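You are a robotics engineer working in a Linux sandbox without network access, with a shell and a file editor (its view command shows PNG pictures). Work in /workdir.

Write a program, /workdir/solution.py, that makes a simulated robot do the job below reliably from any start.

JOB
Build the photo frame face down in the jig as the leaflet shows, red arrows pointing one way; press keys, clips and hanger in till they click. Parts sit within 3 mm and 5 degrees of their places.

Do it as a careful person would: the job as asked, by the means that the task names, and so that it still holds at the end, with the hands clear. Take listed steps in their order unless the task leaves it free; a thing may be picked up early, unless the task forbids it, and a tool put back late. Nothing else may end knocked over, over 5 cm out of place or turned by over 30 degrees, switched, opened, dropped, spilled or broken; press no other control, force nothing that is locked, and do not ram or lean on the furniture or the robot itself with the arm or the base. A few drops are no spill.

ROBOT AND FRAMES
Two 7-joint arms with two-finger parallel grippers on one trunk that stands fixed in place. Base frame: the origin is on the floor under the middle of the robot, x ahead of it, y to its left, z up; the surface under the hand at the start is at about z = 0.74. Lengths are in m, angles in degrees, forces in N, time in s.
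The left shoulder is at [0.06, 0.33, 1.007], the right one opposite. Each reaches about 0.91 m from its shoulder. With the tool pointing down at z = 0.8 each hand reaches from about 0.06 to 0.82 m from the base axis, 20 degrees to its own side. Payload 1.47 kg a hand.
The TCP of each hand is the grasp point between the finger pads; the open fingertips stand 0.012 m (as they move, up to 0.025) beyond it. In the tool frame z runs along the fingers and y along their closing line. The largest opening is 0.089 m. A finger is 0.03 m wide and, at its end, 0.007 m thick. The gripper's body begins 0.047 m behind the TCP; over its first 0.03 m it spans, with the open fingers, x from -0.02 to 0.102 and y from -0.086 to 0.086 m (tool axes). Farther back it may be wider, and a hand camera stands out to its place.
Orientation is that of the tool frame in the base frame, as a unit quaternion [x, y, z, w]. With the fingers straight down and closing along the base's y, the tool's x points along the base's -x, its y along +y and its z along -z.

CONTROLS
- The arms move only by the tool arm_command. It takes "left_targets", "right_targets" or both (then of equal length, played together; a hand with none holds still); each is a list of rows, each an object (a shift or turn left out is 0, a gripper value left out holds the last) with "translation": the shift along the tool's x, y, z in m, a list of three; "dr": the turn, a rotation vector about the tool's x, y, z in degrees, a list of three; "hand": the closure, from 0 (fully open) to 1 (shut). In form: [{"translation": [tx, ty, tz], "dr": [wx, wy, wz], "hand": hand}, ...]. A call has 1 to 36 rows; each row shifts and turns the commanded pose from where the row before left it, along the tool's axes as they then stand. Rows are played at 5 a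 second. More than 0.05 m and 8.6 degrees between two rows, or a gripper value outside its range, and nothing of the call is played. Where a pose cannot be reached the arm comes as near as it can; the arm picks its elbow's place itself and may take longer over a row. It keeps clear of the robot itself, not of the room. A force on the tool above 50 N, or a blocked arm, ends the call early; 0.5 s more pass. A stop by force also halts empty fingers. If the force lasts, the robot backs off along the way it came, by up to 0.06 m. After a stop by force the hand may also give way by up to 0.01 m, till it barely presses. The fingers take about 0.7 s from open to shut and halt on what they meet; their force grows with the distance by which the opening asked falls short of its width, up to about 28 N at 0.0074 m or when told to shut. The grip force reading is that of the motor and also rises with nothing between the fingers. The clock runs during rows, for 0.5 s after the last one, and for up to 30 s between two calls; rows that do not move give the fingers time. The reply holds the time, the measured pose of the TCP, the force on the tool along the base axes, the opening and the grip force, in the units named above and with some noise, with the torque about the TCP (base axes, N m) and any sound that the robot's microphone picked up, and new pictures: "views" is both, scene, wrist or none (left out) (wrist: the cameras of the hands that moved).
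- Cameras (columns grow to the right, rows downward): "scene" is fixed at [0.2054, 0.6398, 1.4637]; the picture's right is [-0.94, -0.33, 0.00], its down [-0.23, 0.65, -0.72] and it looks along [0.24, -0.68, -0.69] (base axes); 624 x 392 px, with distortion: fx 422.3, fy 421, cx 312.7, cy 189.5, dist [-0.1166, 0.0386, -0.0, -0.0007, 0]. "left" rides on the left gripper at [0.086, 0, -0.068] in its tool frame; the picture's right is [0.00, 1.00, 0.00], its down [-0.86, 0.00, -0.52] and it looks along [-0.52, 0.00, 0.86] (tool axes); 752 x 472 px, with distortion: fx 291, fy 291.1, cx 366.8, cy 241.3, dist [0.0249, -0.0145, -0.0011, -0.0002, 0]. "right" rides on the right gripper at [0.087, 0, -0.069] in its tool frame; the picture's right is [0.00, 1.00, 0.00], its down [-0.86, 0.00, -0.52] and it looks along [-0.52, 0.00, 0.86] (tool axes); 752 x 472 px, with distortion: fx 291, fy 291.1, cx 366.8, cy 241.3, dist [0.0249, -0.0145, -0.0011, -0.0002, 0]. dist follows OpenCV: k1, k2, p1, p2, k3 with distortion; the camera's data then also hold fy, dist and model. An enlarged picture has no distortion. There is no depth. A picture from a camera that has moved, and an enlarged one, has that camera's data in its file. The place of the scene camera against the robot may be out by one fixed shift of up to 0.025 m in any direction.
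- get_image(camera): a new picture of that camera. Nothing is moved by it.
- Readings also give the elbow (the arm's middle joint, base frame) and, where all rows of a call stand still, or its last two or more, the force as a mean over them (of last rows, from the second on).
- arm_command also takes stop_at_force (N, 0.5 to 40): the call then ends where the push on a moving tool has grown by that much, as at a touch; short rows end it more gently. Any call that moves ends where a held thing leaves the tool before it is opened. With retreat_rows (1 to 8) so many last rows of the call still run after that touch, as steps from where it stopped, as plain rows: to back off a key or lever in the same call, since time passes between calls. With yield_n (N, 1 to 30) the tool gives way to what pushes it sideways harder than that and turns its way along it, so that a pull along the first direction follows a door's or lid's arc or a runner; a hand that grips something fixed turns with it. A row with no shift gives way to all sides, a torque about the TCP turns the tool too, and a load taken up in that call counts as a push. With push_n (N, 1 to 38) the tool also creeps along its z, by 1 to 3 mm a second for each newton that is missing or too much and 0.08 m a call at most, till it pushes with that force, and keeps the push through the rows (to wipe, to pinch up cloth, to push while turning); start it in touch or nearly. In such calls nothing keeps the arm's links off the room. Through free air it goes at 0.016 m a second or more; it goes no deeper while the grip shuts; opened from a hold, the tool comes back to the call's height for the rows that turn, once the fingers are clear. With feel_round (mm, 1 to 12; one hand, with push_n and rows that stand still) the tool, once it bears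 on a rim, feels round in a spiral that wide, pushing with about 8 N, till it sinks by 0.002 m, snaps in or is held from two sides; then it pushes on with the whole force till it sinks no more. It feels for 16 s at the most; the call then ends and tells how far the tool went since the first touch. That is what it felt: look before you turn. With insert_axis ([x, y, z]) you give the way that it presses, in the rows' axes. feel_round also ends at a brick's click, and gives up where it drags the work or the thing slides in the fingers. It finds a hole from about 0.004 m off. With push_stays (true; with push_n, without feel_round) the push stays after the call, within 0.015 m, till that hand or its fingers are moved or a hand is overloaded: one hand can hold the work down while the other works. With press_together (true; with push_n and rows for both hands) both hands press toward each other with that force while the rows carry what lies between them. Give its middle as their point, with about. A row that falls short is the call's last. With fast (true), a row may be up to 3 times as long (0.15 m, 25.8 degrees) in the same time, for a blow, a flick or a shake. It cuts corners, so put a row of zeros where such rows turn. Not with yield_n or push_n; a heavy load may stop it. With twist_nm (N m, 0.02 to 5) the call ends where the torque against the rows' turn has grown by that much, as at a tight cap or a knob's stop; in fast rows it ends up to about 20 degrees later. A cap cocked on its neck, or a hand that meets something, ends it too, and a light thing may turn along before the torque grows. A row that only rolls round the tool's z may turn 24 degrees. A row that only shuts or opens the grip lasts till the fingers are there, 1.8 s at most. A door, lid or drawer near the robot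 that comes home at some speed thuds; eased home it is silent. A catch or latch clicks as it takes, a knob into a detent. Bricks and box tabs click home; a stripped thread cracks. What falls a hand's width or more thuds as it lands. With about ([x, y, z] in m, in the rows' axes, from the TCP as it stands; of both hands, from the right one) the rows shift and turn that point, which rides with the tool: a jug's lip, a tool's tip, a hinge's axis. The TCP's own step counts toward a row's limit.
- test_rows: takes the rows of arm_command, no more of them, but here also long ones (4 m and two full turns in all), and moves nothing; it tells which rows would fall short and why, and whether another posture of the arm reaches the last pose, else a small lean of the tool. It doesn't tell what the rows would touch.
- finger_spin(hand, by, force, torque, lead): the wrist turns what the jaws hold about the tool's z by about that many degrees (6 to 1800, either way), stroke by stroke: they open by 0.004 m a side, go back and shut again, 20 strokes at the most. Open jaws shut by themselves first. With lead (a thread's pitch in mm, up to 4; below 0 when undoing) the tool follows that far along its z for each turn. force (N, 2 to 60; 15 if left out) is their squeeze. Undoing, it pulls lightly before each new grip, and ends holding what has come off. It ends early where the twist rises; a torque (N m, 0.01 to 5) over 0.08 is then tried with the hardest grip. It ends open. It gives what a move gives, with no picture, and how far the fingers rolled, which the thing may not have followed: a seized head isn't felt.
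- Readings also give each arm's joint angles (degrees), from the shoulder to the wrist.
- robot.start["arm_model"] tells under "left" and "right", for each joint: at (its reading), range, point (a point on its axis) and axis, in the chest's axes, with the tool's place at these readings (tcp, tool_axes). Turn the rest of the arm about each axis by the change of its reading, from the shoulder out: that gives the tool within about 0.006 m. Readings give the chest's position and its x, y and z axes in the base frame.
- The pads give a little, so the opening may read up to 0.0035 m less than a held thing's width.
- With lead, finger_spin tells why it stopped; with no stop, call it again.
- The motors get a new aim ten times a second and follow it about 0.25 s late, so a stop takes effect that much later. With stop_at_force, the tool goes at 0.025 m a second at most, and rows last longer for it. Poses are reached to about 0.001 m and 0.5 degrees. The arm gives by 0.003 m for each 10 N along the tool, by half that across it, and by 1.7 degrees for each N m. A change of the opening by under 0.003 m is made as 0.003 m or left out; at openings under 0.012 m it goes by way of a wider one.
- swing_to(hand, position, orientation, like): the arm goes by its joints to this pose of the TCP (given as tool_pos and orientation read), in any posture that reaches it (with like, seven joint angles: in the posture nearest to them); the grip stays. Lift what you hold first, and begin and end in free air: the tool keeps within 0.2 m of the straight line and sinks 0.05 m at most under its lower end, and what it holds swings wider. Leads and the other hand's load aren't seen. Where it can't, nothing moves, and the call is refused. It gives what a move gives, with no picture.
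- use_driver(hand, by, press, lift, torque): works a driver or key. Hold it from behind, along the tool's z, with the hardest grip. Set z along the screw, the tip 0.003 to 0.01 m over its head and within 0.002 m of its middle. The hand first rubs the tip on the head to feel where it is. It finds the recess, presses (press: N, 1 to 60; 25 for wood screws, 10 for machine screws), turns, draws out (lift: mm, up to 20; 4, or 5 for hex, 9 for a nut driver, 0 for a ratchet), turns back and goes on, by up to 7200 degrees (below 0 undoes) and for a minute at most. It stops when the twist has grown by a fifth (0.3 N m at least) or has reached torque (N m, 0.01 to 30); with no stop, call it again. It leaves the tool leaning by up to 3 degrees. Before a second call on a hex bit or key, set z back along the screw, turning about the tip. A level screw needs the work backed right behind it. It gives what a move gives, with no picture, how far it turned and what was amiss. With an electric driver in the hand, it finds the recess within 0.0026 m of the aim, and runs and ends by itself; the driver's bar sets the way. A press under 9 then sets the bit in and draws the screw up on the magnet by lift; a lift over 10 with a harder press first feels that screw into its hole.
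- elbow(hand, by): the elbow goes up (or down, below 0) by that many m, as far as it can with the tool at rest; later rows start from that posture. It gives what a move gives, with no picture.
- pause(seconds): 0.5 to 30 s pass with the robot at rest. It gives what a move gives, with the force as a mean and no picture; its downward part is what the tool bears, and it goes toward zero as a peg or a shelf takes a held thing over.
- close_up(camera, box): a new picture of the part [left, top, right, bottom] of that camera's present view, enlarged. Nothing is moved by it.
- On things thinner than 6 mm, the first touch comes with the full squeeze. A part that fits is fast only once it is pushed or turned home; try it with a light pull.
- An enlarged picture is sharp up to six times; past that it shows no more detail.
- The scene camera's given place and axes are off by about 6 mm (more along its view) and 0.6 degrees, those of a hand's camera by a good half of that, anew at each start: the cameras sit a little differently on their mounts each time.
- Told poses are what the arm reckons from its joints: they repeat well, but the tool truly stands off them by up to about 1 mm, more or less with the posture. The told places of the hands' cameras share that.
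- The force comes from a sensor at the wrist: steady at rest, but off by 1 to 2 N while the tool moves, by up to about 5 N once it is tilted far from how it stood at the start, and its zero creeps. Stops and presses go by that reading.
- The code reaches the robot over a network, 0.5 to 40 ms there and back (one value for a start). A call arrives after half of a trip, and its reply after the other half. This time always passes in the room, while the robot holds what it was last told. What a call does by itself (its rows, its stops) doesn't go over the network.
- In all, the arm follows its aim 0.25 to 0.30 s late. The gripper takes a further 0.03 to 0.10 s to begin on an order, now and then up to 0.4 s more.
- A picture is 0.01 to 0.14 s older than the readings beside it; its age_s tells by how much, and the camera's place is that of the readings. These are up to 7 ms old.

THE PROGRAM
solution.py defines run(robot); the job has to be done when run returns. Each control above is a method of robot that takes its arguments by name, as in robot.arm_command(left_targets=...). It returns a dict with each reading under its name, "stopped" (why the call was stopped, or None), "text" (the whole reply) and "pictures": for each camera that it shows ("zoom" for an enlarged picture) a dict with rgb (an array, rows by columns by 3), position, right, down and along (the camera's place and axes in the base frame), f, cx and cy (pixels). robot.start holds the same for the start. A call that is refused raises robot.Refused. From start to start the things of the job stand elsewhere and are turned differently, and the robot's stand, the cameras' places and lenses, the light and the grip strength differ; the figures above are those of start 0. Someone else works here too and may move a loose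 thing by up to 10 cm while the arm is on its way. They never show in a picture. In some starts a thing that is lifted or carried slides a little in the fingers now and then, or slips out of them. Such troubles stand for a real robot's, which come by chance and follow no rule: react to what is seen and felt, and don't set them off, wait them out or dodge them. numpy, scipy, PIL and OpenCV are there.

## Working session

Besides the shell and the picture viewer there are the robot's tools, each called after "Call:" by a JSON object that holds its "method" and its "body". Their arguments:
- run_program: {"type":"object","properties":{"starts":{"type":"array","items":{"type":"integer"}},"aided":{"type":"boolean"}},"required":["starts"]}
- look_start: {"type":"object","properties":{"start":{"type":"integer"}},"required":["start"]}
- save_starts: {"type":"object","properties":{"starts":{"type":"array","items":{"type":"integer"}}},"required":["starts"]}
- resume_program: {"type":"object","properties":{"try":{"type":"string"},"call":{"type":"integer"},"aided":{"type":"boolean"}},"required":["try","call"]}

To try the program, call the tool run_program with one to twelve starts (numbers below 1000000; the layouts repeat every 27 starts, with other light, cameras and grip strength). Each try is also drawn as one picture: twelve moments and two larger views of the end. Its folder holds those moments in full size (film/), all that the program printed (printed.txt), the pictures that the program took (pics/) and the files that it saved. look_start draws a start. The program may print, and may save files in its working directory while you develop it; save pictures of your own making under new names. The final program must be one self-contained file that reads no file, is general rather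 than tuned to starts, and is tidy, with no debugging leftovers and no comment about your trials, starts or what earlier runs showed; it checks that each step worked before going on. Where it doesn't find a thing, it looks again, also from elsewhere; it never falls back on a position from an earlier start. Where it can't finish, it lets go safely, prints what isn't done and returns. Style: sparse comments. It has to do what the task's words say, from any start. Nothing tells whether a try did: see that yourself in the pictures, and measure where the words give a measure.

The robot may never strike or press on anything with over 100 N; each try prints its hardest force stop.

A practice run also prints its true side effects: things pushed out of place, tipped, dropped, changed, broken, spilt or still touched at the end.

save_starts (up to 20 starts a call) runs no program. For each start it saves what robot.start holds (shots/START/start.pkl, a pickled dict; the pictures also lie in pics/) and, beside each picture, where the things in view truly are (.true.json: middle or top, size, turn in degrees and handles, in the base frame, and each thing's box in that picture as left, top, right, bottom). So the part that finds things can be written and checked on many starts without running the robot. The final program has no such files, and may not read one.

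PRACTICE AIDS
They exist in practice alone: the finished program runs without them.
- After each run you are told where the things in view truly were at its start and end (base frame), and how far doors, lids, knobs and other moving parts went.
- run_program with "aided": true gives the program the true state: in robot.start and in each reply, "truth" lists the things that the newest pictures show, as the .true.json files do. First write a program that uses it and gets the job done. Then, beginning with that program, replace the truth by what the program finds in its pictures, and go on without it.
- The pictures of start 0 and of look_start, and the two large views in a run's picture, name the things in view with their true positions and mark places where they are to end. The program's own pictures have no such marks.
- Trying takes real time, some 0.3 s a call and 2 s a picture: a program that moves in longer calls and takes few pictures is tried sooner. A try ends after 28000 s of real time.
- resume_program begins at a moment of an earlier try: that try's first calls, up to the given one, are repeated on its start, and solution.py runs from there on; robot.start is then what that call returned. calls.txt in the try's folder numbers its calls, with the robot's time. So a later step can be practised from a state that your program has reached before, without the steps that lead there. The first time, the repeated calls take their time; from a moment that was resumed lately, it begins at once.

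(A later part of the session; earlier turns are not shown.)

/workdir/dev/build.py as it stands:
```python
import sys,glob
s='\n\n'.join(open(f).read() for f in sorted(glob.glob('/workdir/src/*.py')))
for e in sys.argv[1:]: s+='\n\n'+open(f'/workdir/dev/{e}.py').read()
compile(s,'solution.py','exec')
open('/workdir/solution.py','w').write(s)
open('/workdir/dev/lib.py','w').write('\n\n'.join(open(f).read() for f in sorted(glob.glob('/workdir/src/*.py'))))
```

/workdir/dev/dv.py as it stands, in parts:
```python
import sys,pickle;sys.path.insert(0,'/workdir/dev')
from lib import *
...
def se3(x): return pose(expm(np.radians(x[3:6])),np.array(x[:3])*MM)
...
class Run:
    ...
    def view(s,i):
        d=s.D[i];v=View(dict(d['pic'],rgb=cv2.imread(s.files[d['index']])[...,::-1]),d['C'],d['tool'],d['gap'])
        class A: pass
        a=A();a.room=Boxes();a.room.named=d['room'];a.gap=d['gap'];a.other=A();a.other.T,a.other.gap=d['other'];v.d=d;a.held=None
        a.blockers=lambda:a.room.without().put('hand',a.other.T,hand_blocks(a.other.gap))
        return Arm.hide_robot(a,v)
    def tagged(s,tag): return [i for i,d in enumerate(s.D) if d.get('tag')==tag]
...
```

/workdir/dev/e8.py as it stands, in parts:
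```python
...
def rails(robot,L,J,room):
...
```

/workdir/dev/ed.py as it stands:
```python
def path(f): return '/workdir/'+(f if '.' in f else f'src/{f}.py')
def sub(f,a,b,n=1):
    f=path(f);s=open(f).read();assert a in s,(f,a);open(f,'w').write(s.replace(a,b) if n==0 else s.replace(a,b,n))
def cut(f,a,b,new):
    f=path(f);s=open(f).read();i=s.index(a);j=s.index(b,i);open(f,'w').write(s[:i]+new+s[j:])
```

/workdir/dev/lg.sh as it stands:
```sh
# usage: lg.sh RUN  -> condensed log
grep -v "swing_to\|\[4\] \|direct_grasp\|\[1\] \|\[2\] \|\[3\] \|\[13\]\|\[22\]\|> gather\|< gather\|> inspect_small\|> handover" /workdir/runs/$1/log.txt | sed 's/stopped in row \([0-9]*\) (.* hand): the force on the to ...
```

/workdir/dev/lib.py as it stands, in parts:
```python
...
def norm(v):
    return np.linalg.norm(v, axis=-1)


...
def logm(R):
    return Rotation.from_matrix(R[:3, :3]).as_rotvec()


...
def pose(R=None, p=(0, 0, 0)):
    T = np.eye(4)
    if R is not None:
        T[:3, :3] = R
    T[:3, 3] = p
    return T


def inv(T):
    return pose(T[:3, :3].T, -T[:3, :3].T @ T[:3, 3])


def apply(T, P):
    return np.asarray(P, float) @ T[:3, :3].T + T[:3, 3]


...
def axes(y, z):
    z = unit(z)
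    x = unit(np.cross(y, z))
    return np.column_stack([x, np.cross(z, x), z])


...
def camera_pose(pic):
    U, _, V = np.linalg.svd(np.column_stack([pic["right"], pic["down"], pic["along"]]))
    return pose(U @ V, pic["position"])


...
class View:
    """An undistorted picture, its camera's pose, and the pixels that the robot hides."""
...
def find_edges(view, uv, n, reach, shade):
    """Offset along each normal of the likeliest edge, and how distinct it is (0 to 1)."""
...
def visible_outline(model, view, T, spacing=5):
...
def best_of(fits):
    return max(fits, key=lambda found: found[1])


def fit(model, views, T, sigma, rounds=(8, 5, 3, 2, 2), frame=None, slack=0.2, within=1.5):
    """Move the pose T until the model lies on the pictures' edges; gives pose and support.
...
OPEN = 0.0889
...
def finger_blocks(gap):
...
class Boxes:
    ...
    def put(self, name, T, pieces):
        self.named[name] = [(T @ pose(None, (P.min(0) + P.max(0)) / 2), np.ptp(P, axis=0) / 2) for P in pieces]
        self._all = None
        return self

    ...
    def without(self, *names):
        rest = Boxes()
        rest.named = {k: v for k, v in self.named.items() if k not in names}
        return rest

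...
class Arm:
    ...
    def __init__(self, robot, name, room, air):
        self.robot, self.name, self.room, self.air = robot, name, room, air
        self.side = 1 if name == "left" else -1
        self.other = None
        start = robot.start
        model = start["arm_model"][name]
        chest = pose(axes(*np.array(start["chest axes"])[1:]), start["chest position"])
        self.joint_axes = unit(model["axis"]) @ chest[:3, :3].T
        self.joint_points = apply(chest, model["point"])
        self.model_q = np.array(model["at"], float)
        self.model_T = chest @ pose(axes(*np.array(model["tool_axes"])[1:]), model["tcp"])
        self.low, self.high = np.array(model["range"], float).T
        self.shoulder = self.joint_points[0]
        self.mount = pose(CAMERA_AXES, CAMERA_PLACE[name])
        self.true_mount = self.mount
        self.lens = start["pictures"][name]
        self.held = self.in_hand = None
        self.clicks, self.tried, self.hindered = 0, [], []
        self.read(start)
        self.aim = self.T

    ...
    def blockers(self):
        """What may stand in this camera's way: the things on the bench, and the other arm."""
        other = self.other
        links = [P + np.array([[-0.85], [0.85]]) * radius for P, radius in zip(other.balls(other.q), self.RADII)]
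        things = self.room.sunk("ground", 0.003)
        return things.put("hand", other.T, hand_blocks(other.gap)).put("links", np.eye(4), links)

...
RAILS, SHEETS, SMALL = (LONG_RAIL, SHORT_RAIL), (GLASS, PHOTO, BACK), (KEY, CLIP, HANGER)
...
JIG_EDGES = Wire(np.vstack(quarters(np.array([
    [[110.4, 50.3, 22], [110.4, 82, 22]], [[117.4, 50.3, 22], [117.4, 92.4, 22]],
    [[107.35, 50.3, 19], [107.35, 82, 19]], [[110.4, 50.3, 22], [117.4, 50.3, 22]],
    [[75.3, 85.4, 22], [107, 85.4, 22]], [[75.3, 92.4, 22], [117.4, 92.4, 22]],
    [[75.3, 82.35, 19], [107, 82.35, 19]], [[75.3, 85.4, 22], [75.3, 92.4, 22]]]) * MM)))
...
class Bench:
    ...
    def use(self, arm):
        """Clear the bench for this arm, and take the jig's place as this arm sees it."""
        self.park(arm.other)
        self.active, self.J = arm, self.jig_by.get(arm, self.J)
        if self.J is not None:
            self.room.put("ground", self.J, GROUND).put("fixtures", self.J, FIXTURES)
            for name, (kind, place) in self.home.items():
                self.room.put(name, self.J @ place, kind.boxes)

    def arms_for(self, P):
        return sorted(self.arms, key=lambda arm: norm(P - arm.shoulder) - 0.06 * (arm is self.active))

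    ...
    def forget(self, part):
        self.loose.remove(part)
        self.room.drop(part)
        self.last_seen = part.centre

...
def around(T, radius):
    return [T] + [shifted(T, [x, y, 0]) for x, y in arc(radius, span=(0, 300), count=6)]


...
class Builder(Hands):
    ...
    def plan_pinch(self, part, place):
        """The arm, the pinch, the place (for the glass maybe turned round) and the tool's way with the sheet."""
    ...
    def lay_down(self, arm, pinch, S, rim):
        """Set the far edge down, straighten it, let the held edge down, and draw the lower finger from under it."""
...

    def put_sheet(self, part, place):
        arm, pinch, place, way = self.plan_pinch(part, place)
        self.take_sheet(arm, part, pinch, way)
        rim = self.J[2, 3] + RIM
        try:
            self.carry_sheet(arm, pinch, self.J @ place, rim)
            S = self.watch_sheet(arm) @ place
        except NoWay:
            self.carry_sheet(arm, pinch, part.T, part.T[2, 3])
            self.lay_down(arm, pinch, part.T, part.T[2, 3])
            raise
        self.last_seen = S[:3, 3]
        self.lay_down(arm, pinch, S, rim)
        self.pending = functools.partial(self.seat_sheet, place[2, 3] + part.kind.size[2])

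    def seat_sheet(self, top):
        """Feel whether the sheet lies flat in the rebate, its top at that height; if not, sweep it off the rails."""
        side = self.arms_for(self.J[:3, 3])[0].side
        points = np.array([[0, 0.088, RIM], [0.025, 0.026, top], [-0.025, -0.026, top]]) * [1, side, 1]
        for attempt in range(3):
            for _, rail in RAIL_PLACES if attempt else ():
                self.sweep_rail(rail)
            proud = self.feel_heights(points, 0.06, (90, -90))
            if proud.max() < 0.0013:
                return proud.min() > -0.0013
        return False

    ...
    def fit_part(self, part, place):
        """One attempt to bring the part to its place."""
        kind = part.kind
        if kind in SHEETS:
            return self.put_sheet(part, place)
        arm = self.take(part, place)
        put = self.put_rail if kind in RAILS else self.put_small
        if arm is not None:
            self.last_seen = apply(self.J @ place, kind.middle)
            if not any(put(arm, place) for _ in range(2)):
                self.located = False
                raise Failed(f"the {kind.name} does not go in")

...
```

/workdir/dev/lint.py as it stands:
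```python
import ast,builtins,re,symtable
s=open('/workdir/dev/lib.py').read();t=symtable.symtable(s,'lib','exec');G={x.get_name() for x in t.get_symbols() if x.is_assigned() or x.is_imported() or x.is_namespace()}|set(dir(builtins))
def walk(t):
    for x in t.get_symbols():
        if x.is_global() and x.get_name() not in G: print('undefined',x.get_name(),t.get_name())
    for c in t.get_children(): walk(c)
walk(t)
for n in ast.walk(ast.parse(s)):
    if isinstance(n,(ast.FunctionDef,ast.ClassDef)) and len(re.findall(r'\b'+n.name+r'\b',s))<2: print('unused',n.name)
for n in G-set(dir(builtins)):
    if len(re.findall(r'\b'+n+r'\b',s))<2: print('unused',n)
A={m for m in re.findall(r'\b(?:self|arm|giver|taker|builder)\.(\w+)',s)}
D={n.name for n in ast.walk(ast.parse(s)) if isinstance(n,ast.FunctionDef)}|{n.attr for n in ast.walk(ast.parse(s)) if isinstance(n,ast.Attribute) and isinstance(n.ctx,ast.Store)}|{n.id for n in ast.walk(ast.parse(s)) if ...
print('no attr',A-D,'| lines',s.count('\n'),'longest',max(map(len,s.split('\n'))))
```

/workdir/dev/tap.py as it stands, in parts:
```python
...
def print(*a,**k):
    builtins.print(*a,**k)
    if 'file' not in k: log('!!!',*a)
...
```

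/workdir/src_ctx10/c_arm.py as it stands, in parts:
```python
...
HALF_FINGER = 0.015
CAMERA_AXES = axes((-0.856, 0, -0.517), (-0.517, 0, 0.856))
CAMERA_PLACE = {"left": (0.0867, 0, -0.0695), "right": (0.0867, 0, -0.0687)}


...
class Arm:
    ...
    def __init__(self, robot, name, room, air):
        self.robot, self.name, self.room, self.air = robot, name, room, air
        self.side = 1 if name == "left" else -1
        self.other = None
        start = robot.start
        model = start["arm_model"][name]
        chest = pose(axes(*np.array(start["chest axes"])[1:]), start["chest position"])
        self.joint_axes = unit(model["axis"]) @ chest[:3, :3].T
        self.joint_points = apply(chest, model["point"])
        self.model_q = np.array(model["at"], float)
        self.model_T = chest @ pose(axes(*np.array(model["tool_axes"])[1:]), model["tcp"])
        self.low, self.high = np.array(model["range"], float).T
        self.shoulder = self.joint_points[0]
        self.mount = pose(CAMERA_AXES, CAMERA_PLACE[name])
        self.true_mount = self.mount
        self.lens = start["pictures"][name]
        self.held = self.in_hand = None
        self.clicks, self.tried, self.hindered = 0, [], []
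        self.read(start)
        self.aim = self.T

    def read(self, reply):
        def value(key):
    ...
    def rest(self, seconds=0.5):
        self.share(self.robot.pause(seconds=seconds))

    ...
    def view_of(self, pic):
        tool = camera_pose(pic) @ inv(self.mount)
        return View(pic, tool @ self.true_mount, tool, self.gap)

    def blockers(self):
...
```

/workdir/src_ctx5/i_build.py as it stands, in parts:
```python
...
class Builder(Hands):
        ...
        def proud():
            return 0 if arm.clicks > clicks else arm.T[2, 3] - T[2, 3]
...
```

```bash
cd /workdir; cat > dev/t2.py <<'E'
import sys;sys.path.insert(0,'/workdir/dev')
from dv import *
for name in ('045_start2','045_start24','045_start19'):
  r=Run(name)
  for arm in ('right','left'):
    idx=[i for i in r.tagged('jig') if r.D[i]['arm']==arm]
    vs=[r.view(i) for i in idx];J=r.D[idx[0]]['J'];M=r.D[idx[0]]['true_mount']
    obs=[]
    for v in vs:
        v.blockers=v.blockers.without('fixtures').put('own',v.tool,finger_blocks(OPEN))
        S,sc=best_of([fit(JIG_EDGES,[v],s,(3,3,4,.6,.6,1),(3,3,2,2,2),within=1) for s in around(J,.001)])
        P,uv,n=visible_outline(JIG_EDGES,v,S);o,st=find_edges(v,uv,n,2,None)
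        if sc>.8: obs.append((v,apply(inv(S),P),uv+o[:,None]*n,n,st))
    dl=np.array([(v.d['reading']-v.tool)[:3,3]*1000 for v,*_ in obs]);da=np.array([np.degrees(logm(v.d['reading']@inv(v.tool))) for v,*_ in obs])
    print(name,arm,len(obs),'reading-cam mean',dl.mean(0),'sd',dl.std(0),'ang',da.mean(0),da.std(0))
    for mode in ('cam','read','mixed'):
        def f(x):
            Jn=J@se3(x[:6]);Mn=M@se3(x[6:12]);res=[]
            for k,(v,X,uv,n,st) in enumerate(obs):
                tool={'cam':v.tool,'read':v.d['reading'],'mixed':pose(v.tool[:3,:3],v.d['reading'][:3,3])}[mode]
                e=x[12+6*k:18+6*k];d=apply(inv(tool@se3(e)@Mn),apply(Jn,X))
                p=d[:,:2]/d[:,2:]*v.f+v.c
                res+=[np.sum((p-uv)*n,1)*st,e/np.array([.5,.5,.5,.1,.1,.1])]
            return np.concatenate(res)
        s=least_squares(f,np.zeros(12+6*len(obs)));x=s.x;e=x[12:].reshape(-1,6)
        print('   ',mode,'mount change',x[6:12],'J',((J@se3(x[:6]))[:3,3]*1000).round(1),'view rms',np.sqrt((e**2).mean(0)).round(3),'cost %.1f'%s.cost)
E
python3 dev/t2.py
```

```text
045_start2 right 11 reading-cam mean [-0.33 -0.08  0.05] sd [0.21 0.25 0.19] ang [ 0.07  0.07 -0.02] [0.03 0.04 0.03]
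    cam mount change [-0.34  0.11  0.01  0.07  0.16 -0.06] J [445.4 -81.9 748.1] view rms [0.08 0.1  0.18 0.02 0.01 0.01] cost 68.6
    read mount change [-0.35  0.46 -0.48  0.06  0.16 -0.07] J [444.8 -82.  748.7] view rms [0.13 0.12 0.19 0.03 0.02 0.03] cost 70.1
    mixed mount change [-0.31  0.54 -0.64  0.08  0.15 -0.07] J [445.  -82.2 748.9] view rms [0.13 0.11 0.22 0.02 0.01 0.01] cost 69.2
045_start2 left 11 reading-cam mean [-0.17  0.54 -0.03] sd [0.19 0.15 0.2 ] ang [0.06 0.09 0.01] [0.04 0.04 0.03]
    cam mount change [ 0.45  0.26 -0.45 -0.06 -0.09 -0.06] J [445.4 -82.5 749.1] view rms [0.07 0.1  0.21 0.03 0.01 0.02] cost 64.8
    read mount change [ 0.42  0.11 -0.19 -0.05 -0.08 -0.11] J [445.1 -81.9 748.7] view rms [0.11 0.14 0.16 0.03 0.01 0.03] cost 65.3
    mixed mount change [ 0.42  0.05 -0.16 -0.07 -0.08 -0.08] J [445.3 -82.  748.7] view rms [0.12 0.14 0.18 0.03 0.01 0.02] cost 65.1
045_start24 right 11 reading-cam mean [0.24 0.5  0.06] sd [0.15 0.19 0.18] ang [ 0.09 -0.07 -0.05] [0.05 0.05 0.04]
    cam mount change [-0.18  0.26  0.04  0.13  0.13  0.04] J [ 444.5 -132.5  748.5] view rms [0.14 0.11 0.18 0.02 0.01 0.01] cost 45.7
    read mount change [-0.17  0.62 -0.36  0.11  0.16 -0.04] J [ 444.9 -131.9  749.1] view rms [0.14 0.1  0.2  0.02 0.03 0.04] cost 47.1
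    mixed mount change [-0.13  0.59 -0.34  0.13  0.14  0.03] J [ 444.7 -132.1  748.9] view rms [0.13 0.1  0.22 0.02 0.02 0.01] cost 45.9
045_start24 left 11 reading-cam mean [ 0.26 -0.12  0.06] sd [0.14 0.2  0.21] ang [ 0.11 -0.13 -0.03] [0.05 0.04 0.04]
    cam mount change [ 0.4   0.82 -0.6   0.2  -0.12  0.04] J [ 444.6 -131.9  749.3] view rms [0.1  0.13 0.14 0.02 0.02 0.01] cost 57.7
    read mount change [ 0.44  0.67 -0.26  0.2  -0.08 -0.02] J [ 445.1 -131.9  748.9] view rms [0.13 0.08 0.13 0.03 0.03 0.04] cost 59.3
    mixed mount change [ 0.51  0.69 -0.22  0.19 -0.13  0.02] J [ 444.9 -132.1  749. ] view rms [0.11 0.1  0.18 0.03 0.02 0.02] cost 57.9
045_start19 right 10 reading-cam mean [ 0.33 -0.08  0.14] sd [0.12 0.19 0.1 ] ang [-0.01 -0.03 -0.03] [0.03 0.05 0.03]
    cam mount change [ 0.01  0.32  0.31  0.22  0.03 -0.  ] J [645.1  18.8 748. ] view rms [0.15 0.13 0.15 0.02 0.03 0.01] cost 44.5
    read mount change [ 0.24  0.56 -0.18  0.2  -0.04 -0.01] J [645.4  18.6 748.6] view rms [0.13 0.14 0.15 0.02 0.03 0.02] cost 44.1
    mixed mount change [ 0.12  0.61 -0.18  0.22  0.03 -0.  ] J [645.4  18.5 748.6] view rms [0.15 0.13 0.15 0.02 0.03 0.01] cost 44.5
045_start19 left 10 reading-cam mean [-0.32  0.06 -0.09] sd [0.1  0.14 0.17] ang [-0.04 -0.02 -0.03] [0.03 0.06 0.05]
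    cam mount change [ 0.63 -0.2  -0.   -0.07 -0.19  0.04] J [646.6  18.2 749.6] view rms [0.09 0.14 0.12 0.02 0.02 0.03] cost 60.6
    read mount change [ 0.7  -0.18  0.09 -0.09 -0.26  0.11] J [646.3  18.3 749.5] view rms [0.2  0.19 0.14 0.03 0.04 0.04] cost 63.4
    mixed mount change [ 0.6  -0.16  0.08 -0.07 -0.19  0.03] J [646.2  18.3 749.5] view rms [0.16 0.15 0.11 0.02 0.02 0.03] cost 61.1
```

```bash
cd /workdir/dev; cat > t2.py <<'E'
from ed import *
sub('c_arm','''CAMERA_AXES = axes((-0.856, 0, -0.517), (-0.517, 0, 0.856))
CAMERA_PLACE = {"left": (0.0867, 0, -0.0695), "right": (0.0867, 0, -0.0687)}
''','')
sub('c_arm','''        self.mount = pose(CAMERA_AXES, CAMERA_PLACE[name])
        self.true_mount = self.mount
        self.lens = start["pictures"][name]
''','')
sub('c_arm','''        self.read(start)
        self.aim = self.T
''','''        self.read(start)
        self.aim, self.lens = self.T, start["pictures"][name]
        self.mount = self.true_mount = inv(self.T) @ camera_pose(self.lens)
''')
sub('c_arm','''        tool = camera_pose(pic) @ inv(self.mount)
        return View(pic, tool @ self.true_mount, tool, self.gap)
''','''        """The camera's pose is reckoned from the last reading, as the moves are; so the arm has to be at rest."""
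        return View(pic, self.T @ self.true_mount, self.T, self.gap)
''')
E
python3 t2.py; cd ..; sed -n 212,486p src/c_arm.py
```

```text
    # ---- kinematics

    def chain(self, q):
        """Tool pose, Jacobian and joint points at the joint angles q."""
        R, p = np.eye(3), np.zeros(3)
        A, P = np.empty((7, 3)), np.empty((7, 3))
        for i, a in enumerate(np.radians(q - self.model_q)):
            A[i], P[i] = R @ self.joint_axes[i], R @ self.joint_points[i] + p
            R = R @ expm(self.joint_axes[i] * a)
            p = P[i] - R @ self.joint_points[i]
        T = pose(R, p) @ self.model_T
        return T, np.vstack([np.cross(A, T[:3, 3] - P).T, A.T]), P

    def converge(self, q, goal, rounds, tidy=False):
        """Least-motion steps to the goal, as the arm takes them; tidy also brings the elbow up."""
        for i in range(rounds + 1):
            T, J, _ = self.chain(q)
            e = np.r_[goal[:3, 3] - T[:3, 3], cv2.Rodrigues(goal[:3, :3] @ T[:3, :3].T)[0][:, 0]]
            pulling = tidy and i < rounds - 6
            if norm(e[:3]) < 4e-4 and norm(e[3:]) < 3e-3 and not pulling:
                return q
            gain = J.T @ np.linalg.inv(J @ J.T + 1e-4 * np.eye(6))
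            dq = np.degrees(gain @ e)
            if pulling:
                wish = np.clip(q, self.low + 25, self.high - 25) - q
                wish[2] -= 0.5 * q[2]
                dq += 0.5 * (wish - gain @ (J @ wish))
            q = q + dq * min(1, 25 / (np.abs(dq).max() + 1e-9))
            if tidy:
                q[6] = wrap(q[6])
        return None

    def margin(self, q):
        return min((q - self.low).min(), (self.high - q).min())

    def strain(self, q):
        """How awkward a posture is: near the joints' ends, stretched out, or with a low elbow."""
        _, J, P = self.chain(q)
        out = unit(P[4] - P[0])
        bend, top = [unit(v - out * (v @ out)) for v in (P[3] - P[0], EZ)]
        return (ramp(-self.margin(q), -30, 0) ** 2 + ramp(norm(P[4] - P[0]), 0.6, 0.65) ** 2
                + ramp(-np.linalg.svd(J, compute_uv=False)[-1], -0.06, 0) ** 2 + 1.5 * (1 - bend @ top))

    def sound(self, q):
        return q is not None and self.margin(q) > 2 and q[3] > 36

    def balls(self, q):
        """Centres of the balls (RADII) that cover the arm's links; the arms give each other wider BERTHS."""
        T, _, P = self.chain(q)
        return np.vstack([np.linspace(P[0], P[3], 4)[:3], np.linspace(P[3], P[4], 7)[:6], P[4], P[6],
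                          apply(T, [[0, 0, -0.245], [0, 0, -0.2]])])

    def postures(self, T):
        """Sound joint angles for the pose T, the least awkward first."""
        wrist = backed(T, 0.247)[:3, 3] - self.shoulder
        if norm(wrist) > 0.725:
            return []
        found = []
        for roll, pitch in ((0, 60), (70, 70), (-70, 70)):
            seed = np.array([-self.side * heading(wrist), 10, 0, 100, roll, pitch, 0])
            twist = heading((self.chain(seed)[0][:3, :3].T @ T[:3, :3])[:, 0])
            seed[6] = -self.side * twist
            q = self.converge(seed, T, 24, tidy=True)
            if self.sound(q) and all(np.abs(q - known).max() > 20 for known in found) and self.clear_of_base(q, T):
                found.append(q)
            if found and T[2, 2] < -0.9:
                break
        return sorted(found, key=self.strain)

    def clear_of_base(self, q, T):
        balls = self.balls(q)
        column = self.shoulder - np.outer([0.07, 0.14, 0.21], EZ)
        fixed = np.vstack([column, column * [1, -1, 1], balls[:3]])
        upper_arm = self.other.shoulder + np.outer([0, 0.09, 0.18, 0.27], EZ)
        points = apply(T, hand_skin(0.04))
        return (cdist(points, fixed).min() > 0.085 and cdist(balls[9:], fixed).min() > 0.125
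                and cdist(points, upper_arm).min() > 0.15 and cdist(balls, upper_arm).min() > 0.22)

    def links_clear(self, q):
        return (self.air.distance(self.balls(q)[3:]) - self.RADII[3:]).min() > 0.005

    def clear(self, q, T, gap, spacing):
        """Do hand, load and links keep their distance from the bench and the other arm?"""
        points, balls, other = apply(T, self.outline(gap)), self.balls(q), self.other
        if self.air.distance(points, 0.03).min() < spacing or not self.clear_of_base(q, T) or not self.links_clear(q):
            return False
        theirs = other.balls(other.q)
        their_hand = Boxes().put("hand", other.T, hand_blocks(other.gap))
        return ((cdist(balls, theirs) - self.BERTHS - self.BERTHS[:, None]).min() > 0.012
                and (cdist(points, theirs) - self.BERTHS).min() > 0.012
                and (their_hand.distance(balls, 0.2) - self.BERTHS).min() > 0.012
                and their_hand.distance(points, 0.03).min() > spacing)

    def rehearse(self, q, path, gap=None, spacing=0.008):
        """Joint angles after the path, or None; with a gap, also looks for collisions."""
        for A, B in zip(path, path[1:]):
            for T in subdivide([A, B], 0.025, 10):
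                q = self.converge(q, T, 5)
                if not self.sound(q) or (gap is not None and not self.clear(q, T, gap, spacing)):
                    return None
            if not self.clear_of_base(q, B):
                return None
        return q

    def posture_for(self, path):
        """A posture at the path's first pose from which the arm can follow all of it."""
        return next((q for q in self.postures(path[0]) if self.rehearse(q, path) is not None), None)

    def aloft(self, T, way, gap, least=0.0):
        """The pose T, moved along way until hand and load are in free air."""
        points = apply(T, self.outline(gap))
        for d in np.arange(least, 0.25, 0.005):
            if self.air.distance(points + way * d, 0.02).min() > 0.01:
                return shifted(T, way * d)
        raise NoWay(f"no free air over {T[:3, 3].round(3)}")

    # ---- motion

    def play(self, poses, gaps=None, bearing=False, **options):
        """One row for each pose; tells why the arm stopped. A tool that is bearing on something lags its aim."""
        rows = []
        for i, T in enumerate(poses):
            step = inv(poses[i - 1] if i else self.aim) @ T
            rows.append({"translation": step[:3, 3].tolist(), "dr": np.degrees(logm(step)).tolist()})
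            if gaps is not None:
                rows[-1]["hand"] = closure(gaps[i])
        try:
            reply = self.robot.arm_command(**{self.name + "_targets": rows}, **options)
        except self.robot.Refused as refusal:
            raise NoWay(f"{self.name} arm refused: {refusal}") from refusal
        self.share(reply)
        self.aim, stopped = poses[-1], reply["stopped"]
        if stopped or not bearing:
            if stopped or "push_n" in options or norm(self.T[:3, 3] - self.aim[:3, 3]) > 0.004:
                self.aim = pose(self.aim[:3, :3], self.T[:3, 3])
            if angle(self.T, self.aim) > 1.2:
                self.aim = pose(self.T[:3, :3], self.aim[:3, 3])
        if stopped and "left the tool" in stopped:
            self.rest()
            self.check_hold()
            done = self.nearest(poses)
            return self.play(poses[done:], gaps and gaps[done:], bearing, **options)
        return stopped

    def nearest(self, poses):
        return int(np.argmin([norm(T[:3, 3] - self.T[:3, 3]) + angle(T, self.T) * MM for T in poses]))

    def check_hold(self):
        if self.held is not None and self.gap < 0.0009:
            raise Failed(f"the {self.held.name} slipped out")

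    def follow(self, path, gap=None, step=0.03, degrees=7.5, still=0):
        poses = subdivide([self.aim] + list(path), step, degrees)
        poses = [between(self.aim, poses[0], 0.4)] + poses[:-1] + [between(([self.aim] + poses)[-2], poses[-1], 0.7)]
        poses += [path[-1]] * (1 + still)
        for i in range(0, len(poses), 36):
            part = poses[i:i + 36]
            stopped = self.play(part, None if gap is None else [gap] * len(part))
            if stopped:
                raise Failed(f"{self.name} arm stopped: {stopped}")
            if norm(self.T[:3, 3] - part[-1][:3, 3]) > 0.012:
                self.play(subdivide([self.aim] + poses[self.nearest(poses)::-1][:12], step, degrees)[:36])
                raise NoWay(f"{self.name} arm fell short of {part[-1][:3, 3].round(3)}")

    def settle(self, T, tolerance=0.0004, tries=4):
        """Take out what the joints' friction leaves between the tool and the pose T."""
        for i in range(tries):
            miss = T[:3, 3] - self.T[:3, 3]
            if norm(miss) < tolerance and angle(T, self.T) < 0.35:
                return
            R = self.aim[:3, :3] if angle(T, self.T) < 0.35 else T[:3, :3] @ self.T[:3, :3].T @ self.aim[:3, :3]
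            self.play([pose(R, self.aim[:3, 3] + miss * (1 if norm(miss) > 0.0015 else 0.6))])

    def set_gap(self, gap, rows=3):
        self.play([self.aim] * rows, [gap] * rows)

    def rest(self, seconds=0.5):
        self.share(self.robot.pause(seconds=seconds))

    def touch(self, way, force, step=0.001):
        """Go along the vector way until the push has grown by force; tells whether it has."""
        poses = subdivide([self.aim, shifted(self.aim, way)], max(step, norm(way) / 36), 8)
        return bool(self.play(poses, bearing=True, stop_at_force=force))

    def ease(self):
        """Take the load off the tool by aiming it where it is."""
        if norm(self.T[:3, 3] - self.aim[:3, 3]) > 0.0008:
            self.play(subdivide([self.aim, pose(self.aim[:3, :3], self.T[:3, 3])], 0.005, 8), bearing=True)

    def wiggle(self, radius, twist=0.0):
        """From a touch, spiral under a light push, so that what rests on an edge slides off it."""
        start, tips = self.aim, apply(self.aim, EZ * fingertip(self.gap))
        spiral = arc(radius, span=(0, 1080), count=31) * np.linspace(0.4, 1, 31)[:, None]
        poses = [turned(shifted(start, [x, y, -0.003]), turn(EZ, twist * np.sin(0.9 * i)), tips)
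                 for i, (x, y) in enumerate(spiral)]
        self.play(poses + [raised(start, -0.003)], bearing=True)
        self.ease()

    def push(self, force, rows):
        # Under load the arm gives away from its shoulder; the slanted aim makes up for that.
        way = unit(0.34 * unit((self.shoulder - self.T[:3, 3]) * [1, 1, 0]) - EZ)
        self.play([self.aim] * rows, bearing=force > 1, push_n=force, insert_axis=(way @ self.aim[:3, :3]).tolist())

    def push_home(self, clicks):
        """From a touch, push down harder and harder till more clicks than those are heard; then ease off."""
        for force in (13, 22, 30, 38):
            if self.clicks == clicks:
                self.push(force, 6)
        self.push(1, 10)
        return self.clicks > clicks

    def withdraw(self, way):
        """Leave a contact; only in free air does the reading tell where the arm is aimed."""
        self.play(subdivide([self.aim, shifted(self.aim, way)], 0.008, 8))
        self.aim = pose(self.aim[:3, :3], self.T[:3, 3])

    def routes(self, A, B):
        top = max(A[2, 3], B[2, 3])
        for extra_roll in (0, 360):
            yield sweep(A, B, extra_roll)
        for lift, inward in ((0.0, 0), (0.05, 0), (0.06, 0.08), (0.14, 0), (0.14, 0.12)):
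            ends = [shifted(T, [-inward * (T[0, 3] > 0.42), 0, top + lift - T[2, 3]]) for T in (A, B)]
            for extra_roll in (0, 360):
                yield [A] + sweep(*ends, extra_roll) + [B]

    def travel(self, T, then=(), gap=None, step=0.04):
        """Go through free air to T, arriving in a posture from which the poses in then can follow."""
        onward = [T] + list(then)
        best = self.posture_for(onward)
        if best is None:
            raise NoWay(f"{self.name} arm cannot reach {T[:3, 3].round(3)}")
        wide = max(self.gap, gap or 0)
        at_ends = min(self.air.distance(apply(E, self.outline(wide)), 0.03).min() for E in (self.aim, T))
        spacing = min(0.015, at_ends - 0.002)
        fallback = None
        for route in self.routes(self.aim, T):
            q = self.rehearse(self.q, route)
            if q is None or self.rehearse(q, onward) is None or self.rehearse(self.q, route, wide, spacing) is None:
                continue
            if self.strain(q) < self.strain(best) + (0.3 if self.held is None else 0.8):
                return self.follow(route[1:], gap, step)
            fallback = fallback or route
        if self.swing(T, best, wide, spacing):
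            return self.follow([T], gap, step)
        if fallback is None:
            raise NoWay(f"{self.name} arm finds no way to {T[:3, 3].round(3)}")
        self.follow(fallback[1:], gap, step)

    def swing(self, T, goal, gap, spacing):
        """Change posture high above the bench and end above T."""
        for level, inward in ((0.88, 0), (0.95, 0), (0.95, 0.1), (1.05, 0.05), (1.12, 0.15)):
            A, B = [shifted(E, [-inward * (E[0, 3] > 0.42), 0, max(0, level - E[2, 3])]) for E in (self.aim, T)]
            qa, qb = self.rehearse(self.q, [self.aim, A], gap, spacing), self.rehearse(goal, [T, B], gap, spacing)
            if qa is None or qb is None:
                continue
            if all(self.clear(q, self.chain(q)[0], gap, 0.025) for q in np.linspace(qa, qb, 24)):
                self.follow([A])
                try:
                    reply = self.robot.swing_to(hand=self.name, position=B[:3, 3].tolist(), like=qb.tolist(),
                                                orientation=Rotation.from_matrix(B[:3, :3]).as_quat().tolist())
                except self.robot.Refused:
                    continue
                self.share(reply)
                self.aim = B if norm(self.T[:3, 3] - B[:3, 3]) < 0.003 else self.T
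                if reply["stopped"]:
                    raise Failed(f"{self.name} arm stopped: {reply['stopped']}")
                return True
        return False

    # ---- its camera

    def view_of(self, pic):
        """The camera's pose is reckoned from the last reading, as the moves are; so the arm has to be at rest."""
        return View(pic, self.T @ self.true_mount, self.T, self.gap)
```

```bash
cd /workdir/dev; cat > t2.py <<'E'
from ed import *
sub('i_build','''    def put_sheet(self, part, place):
        arm, pinch, place, way = self.plan_pinch(part, place)
''','''    def put_sheet(self, part, place):
        arm, pinch, place, way = self.plan_pinch(part, place)
''')
sub('i_build','''        self.lay_down(arm, pinch, S, rim)
        self.pending = functools.partial(self.seat_sheet, place[2, 3] + part.kind.size[2])

    def seat_sheet(self, top):
        """Feel whether the sheet lies flat in the rebate, its top at that height; if not, sweep it off the rails."""
        side = self.arms_for(self.J[:3, 3])[0].side
''','''        self.lay_down(arm, pinch, S, rim)

    def seat_sheet(self, kind, place):
        """Feel whether the sheet lies flat in the rebate; if not, sweep it off the rails."""
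        side, top = self.arms_for(self.J[:3, 3])[0].side, place[2, 3] + kind.size[2]
''')
sub('i_build','return proud.min() > -0.0013','return proud.min() > -0.65 * kind.size[2]')
sub('i_build','''        if kind in SHEETS:
            return self.put_sheet(part, place)
''','''        if kind in SHEETS:
            if norm(part.T[:3, 3] - (self.J @ place)[:3, 3]) < 0.015:
                self.forget(part)
            else:
                self.put_sheet(part, place)
            self.pending = functools.partial(self.seat_sheet, kind, place)
            return
''')
E
python3 t2.py; cd ..; bash dev/lg.sh 038_start231 | awk '/put_small|pick #.*key|hand_over|!!!|pecks|heights|set_down|draw_key|shut|inspect_small|handover/' | sed -n 12,120p | cut -c1-200
```

```text
> put_small #334 right T[92. -67. 24.]
 pecks key right 1 [-0.2 0.1 6. ]
< put_small True 0.4s
heights right [1.11] lean 0
> pick #365 <key [-102. 293. 7.] up [-0. -0. 1.] > <G left w9.7 1.76 z[0. 0. -1.] in[5. 0. 24.99]>
 shut 0.0099 [-0.3 -0.6 0.4]
> put_small #380 left T[92. 67. 24.]
 pecks key left 1 [0.1 -0.2 5.8]
< put_small True 0.4s
heights left [1.] lean 0
> pick #414 <key [-197. 135. -1.] up [-1. -0. 0.] > <G left w9.7 1.47 z[0.88 0. -0.48] in[6. 0. 25.3]>
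 shut 0.0099 [-0.1 -0.5 0.2]
> set_down #431 left
< inspect_small <key [-49. 140. 7.] up [0.01 -0. 1. ] > 1.7s
> pick #447 <key [-49. 140. 7.] up [-0.01 0. 1. ] > <G left w9.7 1.82 z[0. 0. -1.] in[5. 0. 24.99]>
 shut 0.0099 [-0.3 -0.6 0.4]
> put_small #463 left T[-92. -67. 24.]
 pecks key left 1 [-0.2 -0.2 12.2]
< put_small True 0.4s
heights right [0.09] lean 0
> draw_key #499 T[-92. -67. 24.]
 shut 0.0301 [0.9 -0.3 0.8]
 shut 0.0099 [0. -0.2 -0.8]
 > set_down #537 right
 < inspect_small <key [-45. 142. 7.] up [0. 0. 1.] > 1.5s
!!! Looking again: the key was the wrong way up.
< handover_grasps [<G left w15.8 1.50 z[0. 0. 1.] in[6. 0. 26.34]> <G right w15.8 1.52 z[0. 0. -1.] in[6. 0. 26.34]> T[477. -31. 918.]] 0.4s
> pick #555 <key [-45. 142. 7.] up [0. -0. -1.] > <G left w15.8 1.50 z[0. 0. 1.] in[6. 0. 26.34]>
 shut 0.0161 [-0.4 -0.8 0.4]
> hand_over #570 <G left w15.8 1.50 z[0. 0. 1.] in[6. 0. 26.34]> <G right w15.8 1.52 z[0. 0. -1.] in[6. 0. 26.34]> T[477. -31. 918.]
 shut 0.0161 [-2.3 -4.3 0.4]
> put_small #591 right T[-92. -67. 24.]
 pecks key right 1 [0.3 -0.5 4.8]
< put_small True 0.5s
heights right [1.09] lean 0
< handover_grasps None 7.9s
> pick #627 <key [-191. 199. -3.] up [-0. -1. -0.] > <G right w12.3 1.50 z[0. 1. 0.] in[11.01 0. 20.69]>
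 shut 0.0121 [0.1 -0.3 -0.9]
> set_down #639 right
< inspect_small <key [-44. 141. 6.] up [0.01 -1. -0.05] > 1.7s
< handover_grasps [<G left w15.8 0.73 z[0. -1. -0.05] in[-18. 0. 20.46]> <G right w15.8 1.47 z[0. 0. -1.] in[6. 0. 26.34]> T[480. -27. 849.]] 1.8s
> pick #656 <key [-44. 141. 6.] up [0.01 1. 0.05] > <G left w15.8 0.73 z[0. -1. -0.05] in[-18. 0. 20.46]>
 shut 0.0 [-0.5 -0.7 0.4]
!!! Looking again: the fingers did not close on the key.
< inspect_small <key [-45. 144. 6.] up [0. -1. -0.] > 1.4s
< handover_grasps [<G left w15.8 0.76 z[0. 1. 0.] in[18. 0. 20.16]> <G right w15.8 1.47 z[0. 0. -1.] in[6. 0. 26.34]> T[480. -36. 846.]] 1.8s
> pick #684 <key [-45. 144. 6.] up [0. -1. -0.] > <G left w15.8 0.76 z[0. 1. 0.] in[18. 0. 20.16]>
 shut 0.0161 [-0.5 -0.8 0.5]
> hand_over #700 <G left w15.8 0.76 z[0. 1. 0.] in[18. 0. 20.16]> <G right w15.8 1.47 z[0. 0. -1.] in[6. 0. 26.34]> T[480. -36. 846.]
 shut 0.0161 [-1.9 -1.4 0.7]
> put_small #720 right T[-92. 67. 24.]
 pecks key right 2 [0.1 0.8 11.5] [-0.2 0.1 11.4]
 > set_down #744 right
 < inspect_small <key [-46. 142. 7.] up [-0. -0.01 1. ] > 1.5s
!!! Looking again: the key was the wrong way up.
< handover_grasps [<G left w15.8 1.28 z[0. -0.01 1. ] in[6. 0. 26.89]> <G right w15.8 1.72 z[0. 0. -1.] in[6. 0. 25.74]> T[477. -32. 918.]] 0.6s
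> pick #788 <key [-46. 142. 6.] up [-0. 0.01 -1. ] > <G left w15.8 1.28 z[0. -0.01 1. ] in[6. 0. 26.89]>
 shut 0.0 [0. 0.3 6.9]
!!! Looking again: the fingers did not close on the key.
< inspect_small <key [-46. 139. 6.] up [-0. 0. 1.] > 1.6s
> pick #813 <key [-46. 139. 6.] up [-0. 0. 1.] > <G left w9.7 1.81 z[0. 0. -1.] in[5. 0. 24.99]>
 shut 0.0099 [-0.3 -0.8 0.5]
> put_small #827 left T[-92. 67. 24.]
 pecks key left 2 [-0.4 0.3 12.1] [-0.6 -0.9 12.3]
 > set_down #850 left
 < inspect_small <key [-45. 140. 6.] up [-0. 0. 1.] > 1.3s
!!! Looking again: the key was the wrong way up.
< handover_grasps [<G left w9.7 1.02 z[0. 0. 1.] in[5. 0. 26.18]> <G right w15.8 1.47 z[0. 0. -1.] in[6. 0. 26.34]> T[480. -31. 923.]] 5.8s
> pick #891 <key [-45. 140. 6.] up [-0. -0. -1.] > <G left w9.7 1.02 z[0. 0. 1.] in[5. 0. 26.18]>
 shut 0.0099 [-0.2 -0.6 0.6]
> hand_over #909 <G left w9.7 1.02 z[0. 0. 1.] in[5. 0. 26.18]> <G right w15.8 1.47 z[0. 0. -1.] in[6. 0. 26.34]> T[480. -31. 923.]
 shut 0.0161 [-1.2 -3.3 0.2]
> put_small #930 right T[-92. 67. 24.]
 pecks key right 2 [-0.5 -0. 11.9] [0.7 -0. 12.2]
 > set_down #953 right
 < inspect_small <key [-45. 142. 6.] up [0. 0. 1.] > 2.1s
!!! Looking again: the key was the wrong way up.
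< handover_grasps [<G left w15.8 1.42 z[0. 0.34 0.94] in[7. 0. 26.84]> <G right w15.8 1.03 z[0. -0.17 -0.98] in[9. 0. 27.39]> T[480. -31. 912.]] 6.7s
> pick #993 <key [-45. 142. 7.] up [-0. 0. -1.] > <G left w15.8 1.42 z[0. 0.34 0.94] in[7. 0. 26.84]>
 shut 0.0161 [0.2 -0.8 0.8]
> hand_over #1010 <G left w15.8 1.42 z[0. 0.34 0.94] in[7. 0. 26.84]> <G right w15.8 1.03 z[0. -0.17 -0.98] in[9. 0. 27.39]> T[480. -31. 912.]
 shut 0.0161 [-0.3 -3.9 -0.1]
> put_small #1028 right T[-92. 67. 24.]
 pecks key right 2 [-0.3 -0. 11.6] [1.1 -0.7 11.3]
 > set_down #1054 right
 < inspect_small <key [-48. 141. 6.] up [-0. -0. 1.] > 1.6s
!!! Looking again: the key was the wrong way up.
< handover_grasps [<G left w15.8 1.42 z[0. -0.35 0.94] in[7. 0. 26.83]> <G right w15.8 1.03 z[0. 0.17 -0.98] in[9. 0. 27.39]> T[480. -31. 912.]] 6.2s
> pick #1094 <key [-48. 141. 6.] up [-0. 0. -1.] > <G left w15.8 1.42 z[0. -0.35 0.94] in[7. 0. 26.83]>
 shut 0.0161 [-0.2 -0.8 0.9]
> hand_over #1112 <G left w15.8 1.42 z[0. -0.35 0.94] in[7. 0. 26.83]> <G right w15.8 1.03 z[0. 0.17 -0.98] in[9. 0. 27.39]> T[480. -31. 912.]
 shut 0.0161 [-0.8 -4.1 0.4]
> put_small #1135 right T[-92. 67. 24.]
 pecks key right 1 [-0.8 0.3 4.9]
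< put_small True 0.5s
heights right [1.2] lean 0
 heights right [-0.1 -0.21] lean 0
 heights right [0. -0.21] lean 0
 heights right [-0.2 -0.11] lean 0
 < inspect_small <clip [-20. -125. 4.] up [-0.96 -0.07 -0.28] > 1.5s
 < inspect_small <clip [19. -206. 4.] up [-0.96 -0.07 -0.27] > 1.4s
 < inspect_small <clip [39. -307. 5.] up [-0.96 -0.08 -0.28] > 1.5s
 < inspect_small <hanger [-106. -312. 5.] up [0. -0.06 1. ] > 1.4s
< handover_grasps [<G right w3.4 0.48 z[1. 0. -0.07] in[17.24 0. 21.42]> <G left w4.9 1.97 z[0. 0. -1.] in[8. 0. 27.41]> T[488. -33. 844.]] 0.5s
 shut 0.0031 [1.1 -1. -0.9]
> hand_over #1430 <G right w3.4 0.48 z[1. 0. -0.07] in[17.24 0. 21.42]> <G left w4.9 1.97 z[0. 0. -1.] in[8. 0. 27.41]> T[488. -33. 844.]
 shut 0.0053 [-0.3 -0.5 0.9]
> put_small #1449 left T[0. -61. 30.]
 pecks clip left 1 [0.3 0.1 5.7]
```

```bash
cd /workdir; python3 dev/build.py tap; python3 dev/lint.py | tail -5
```

```text
unused run
unused run
no attr set() | lines 2613 longest 120
```

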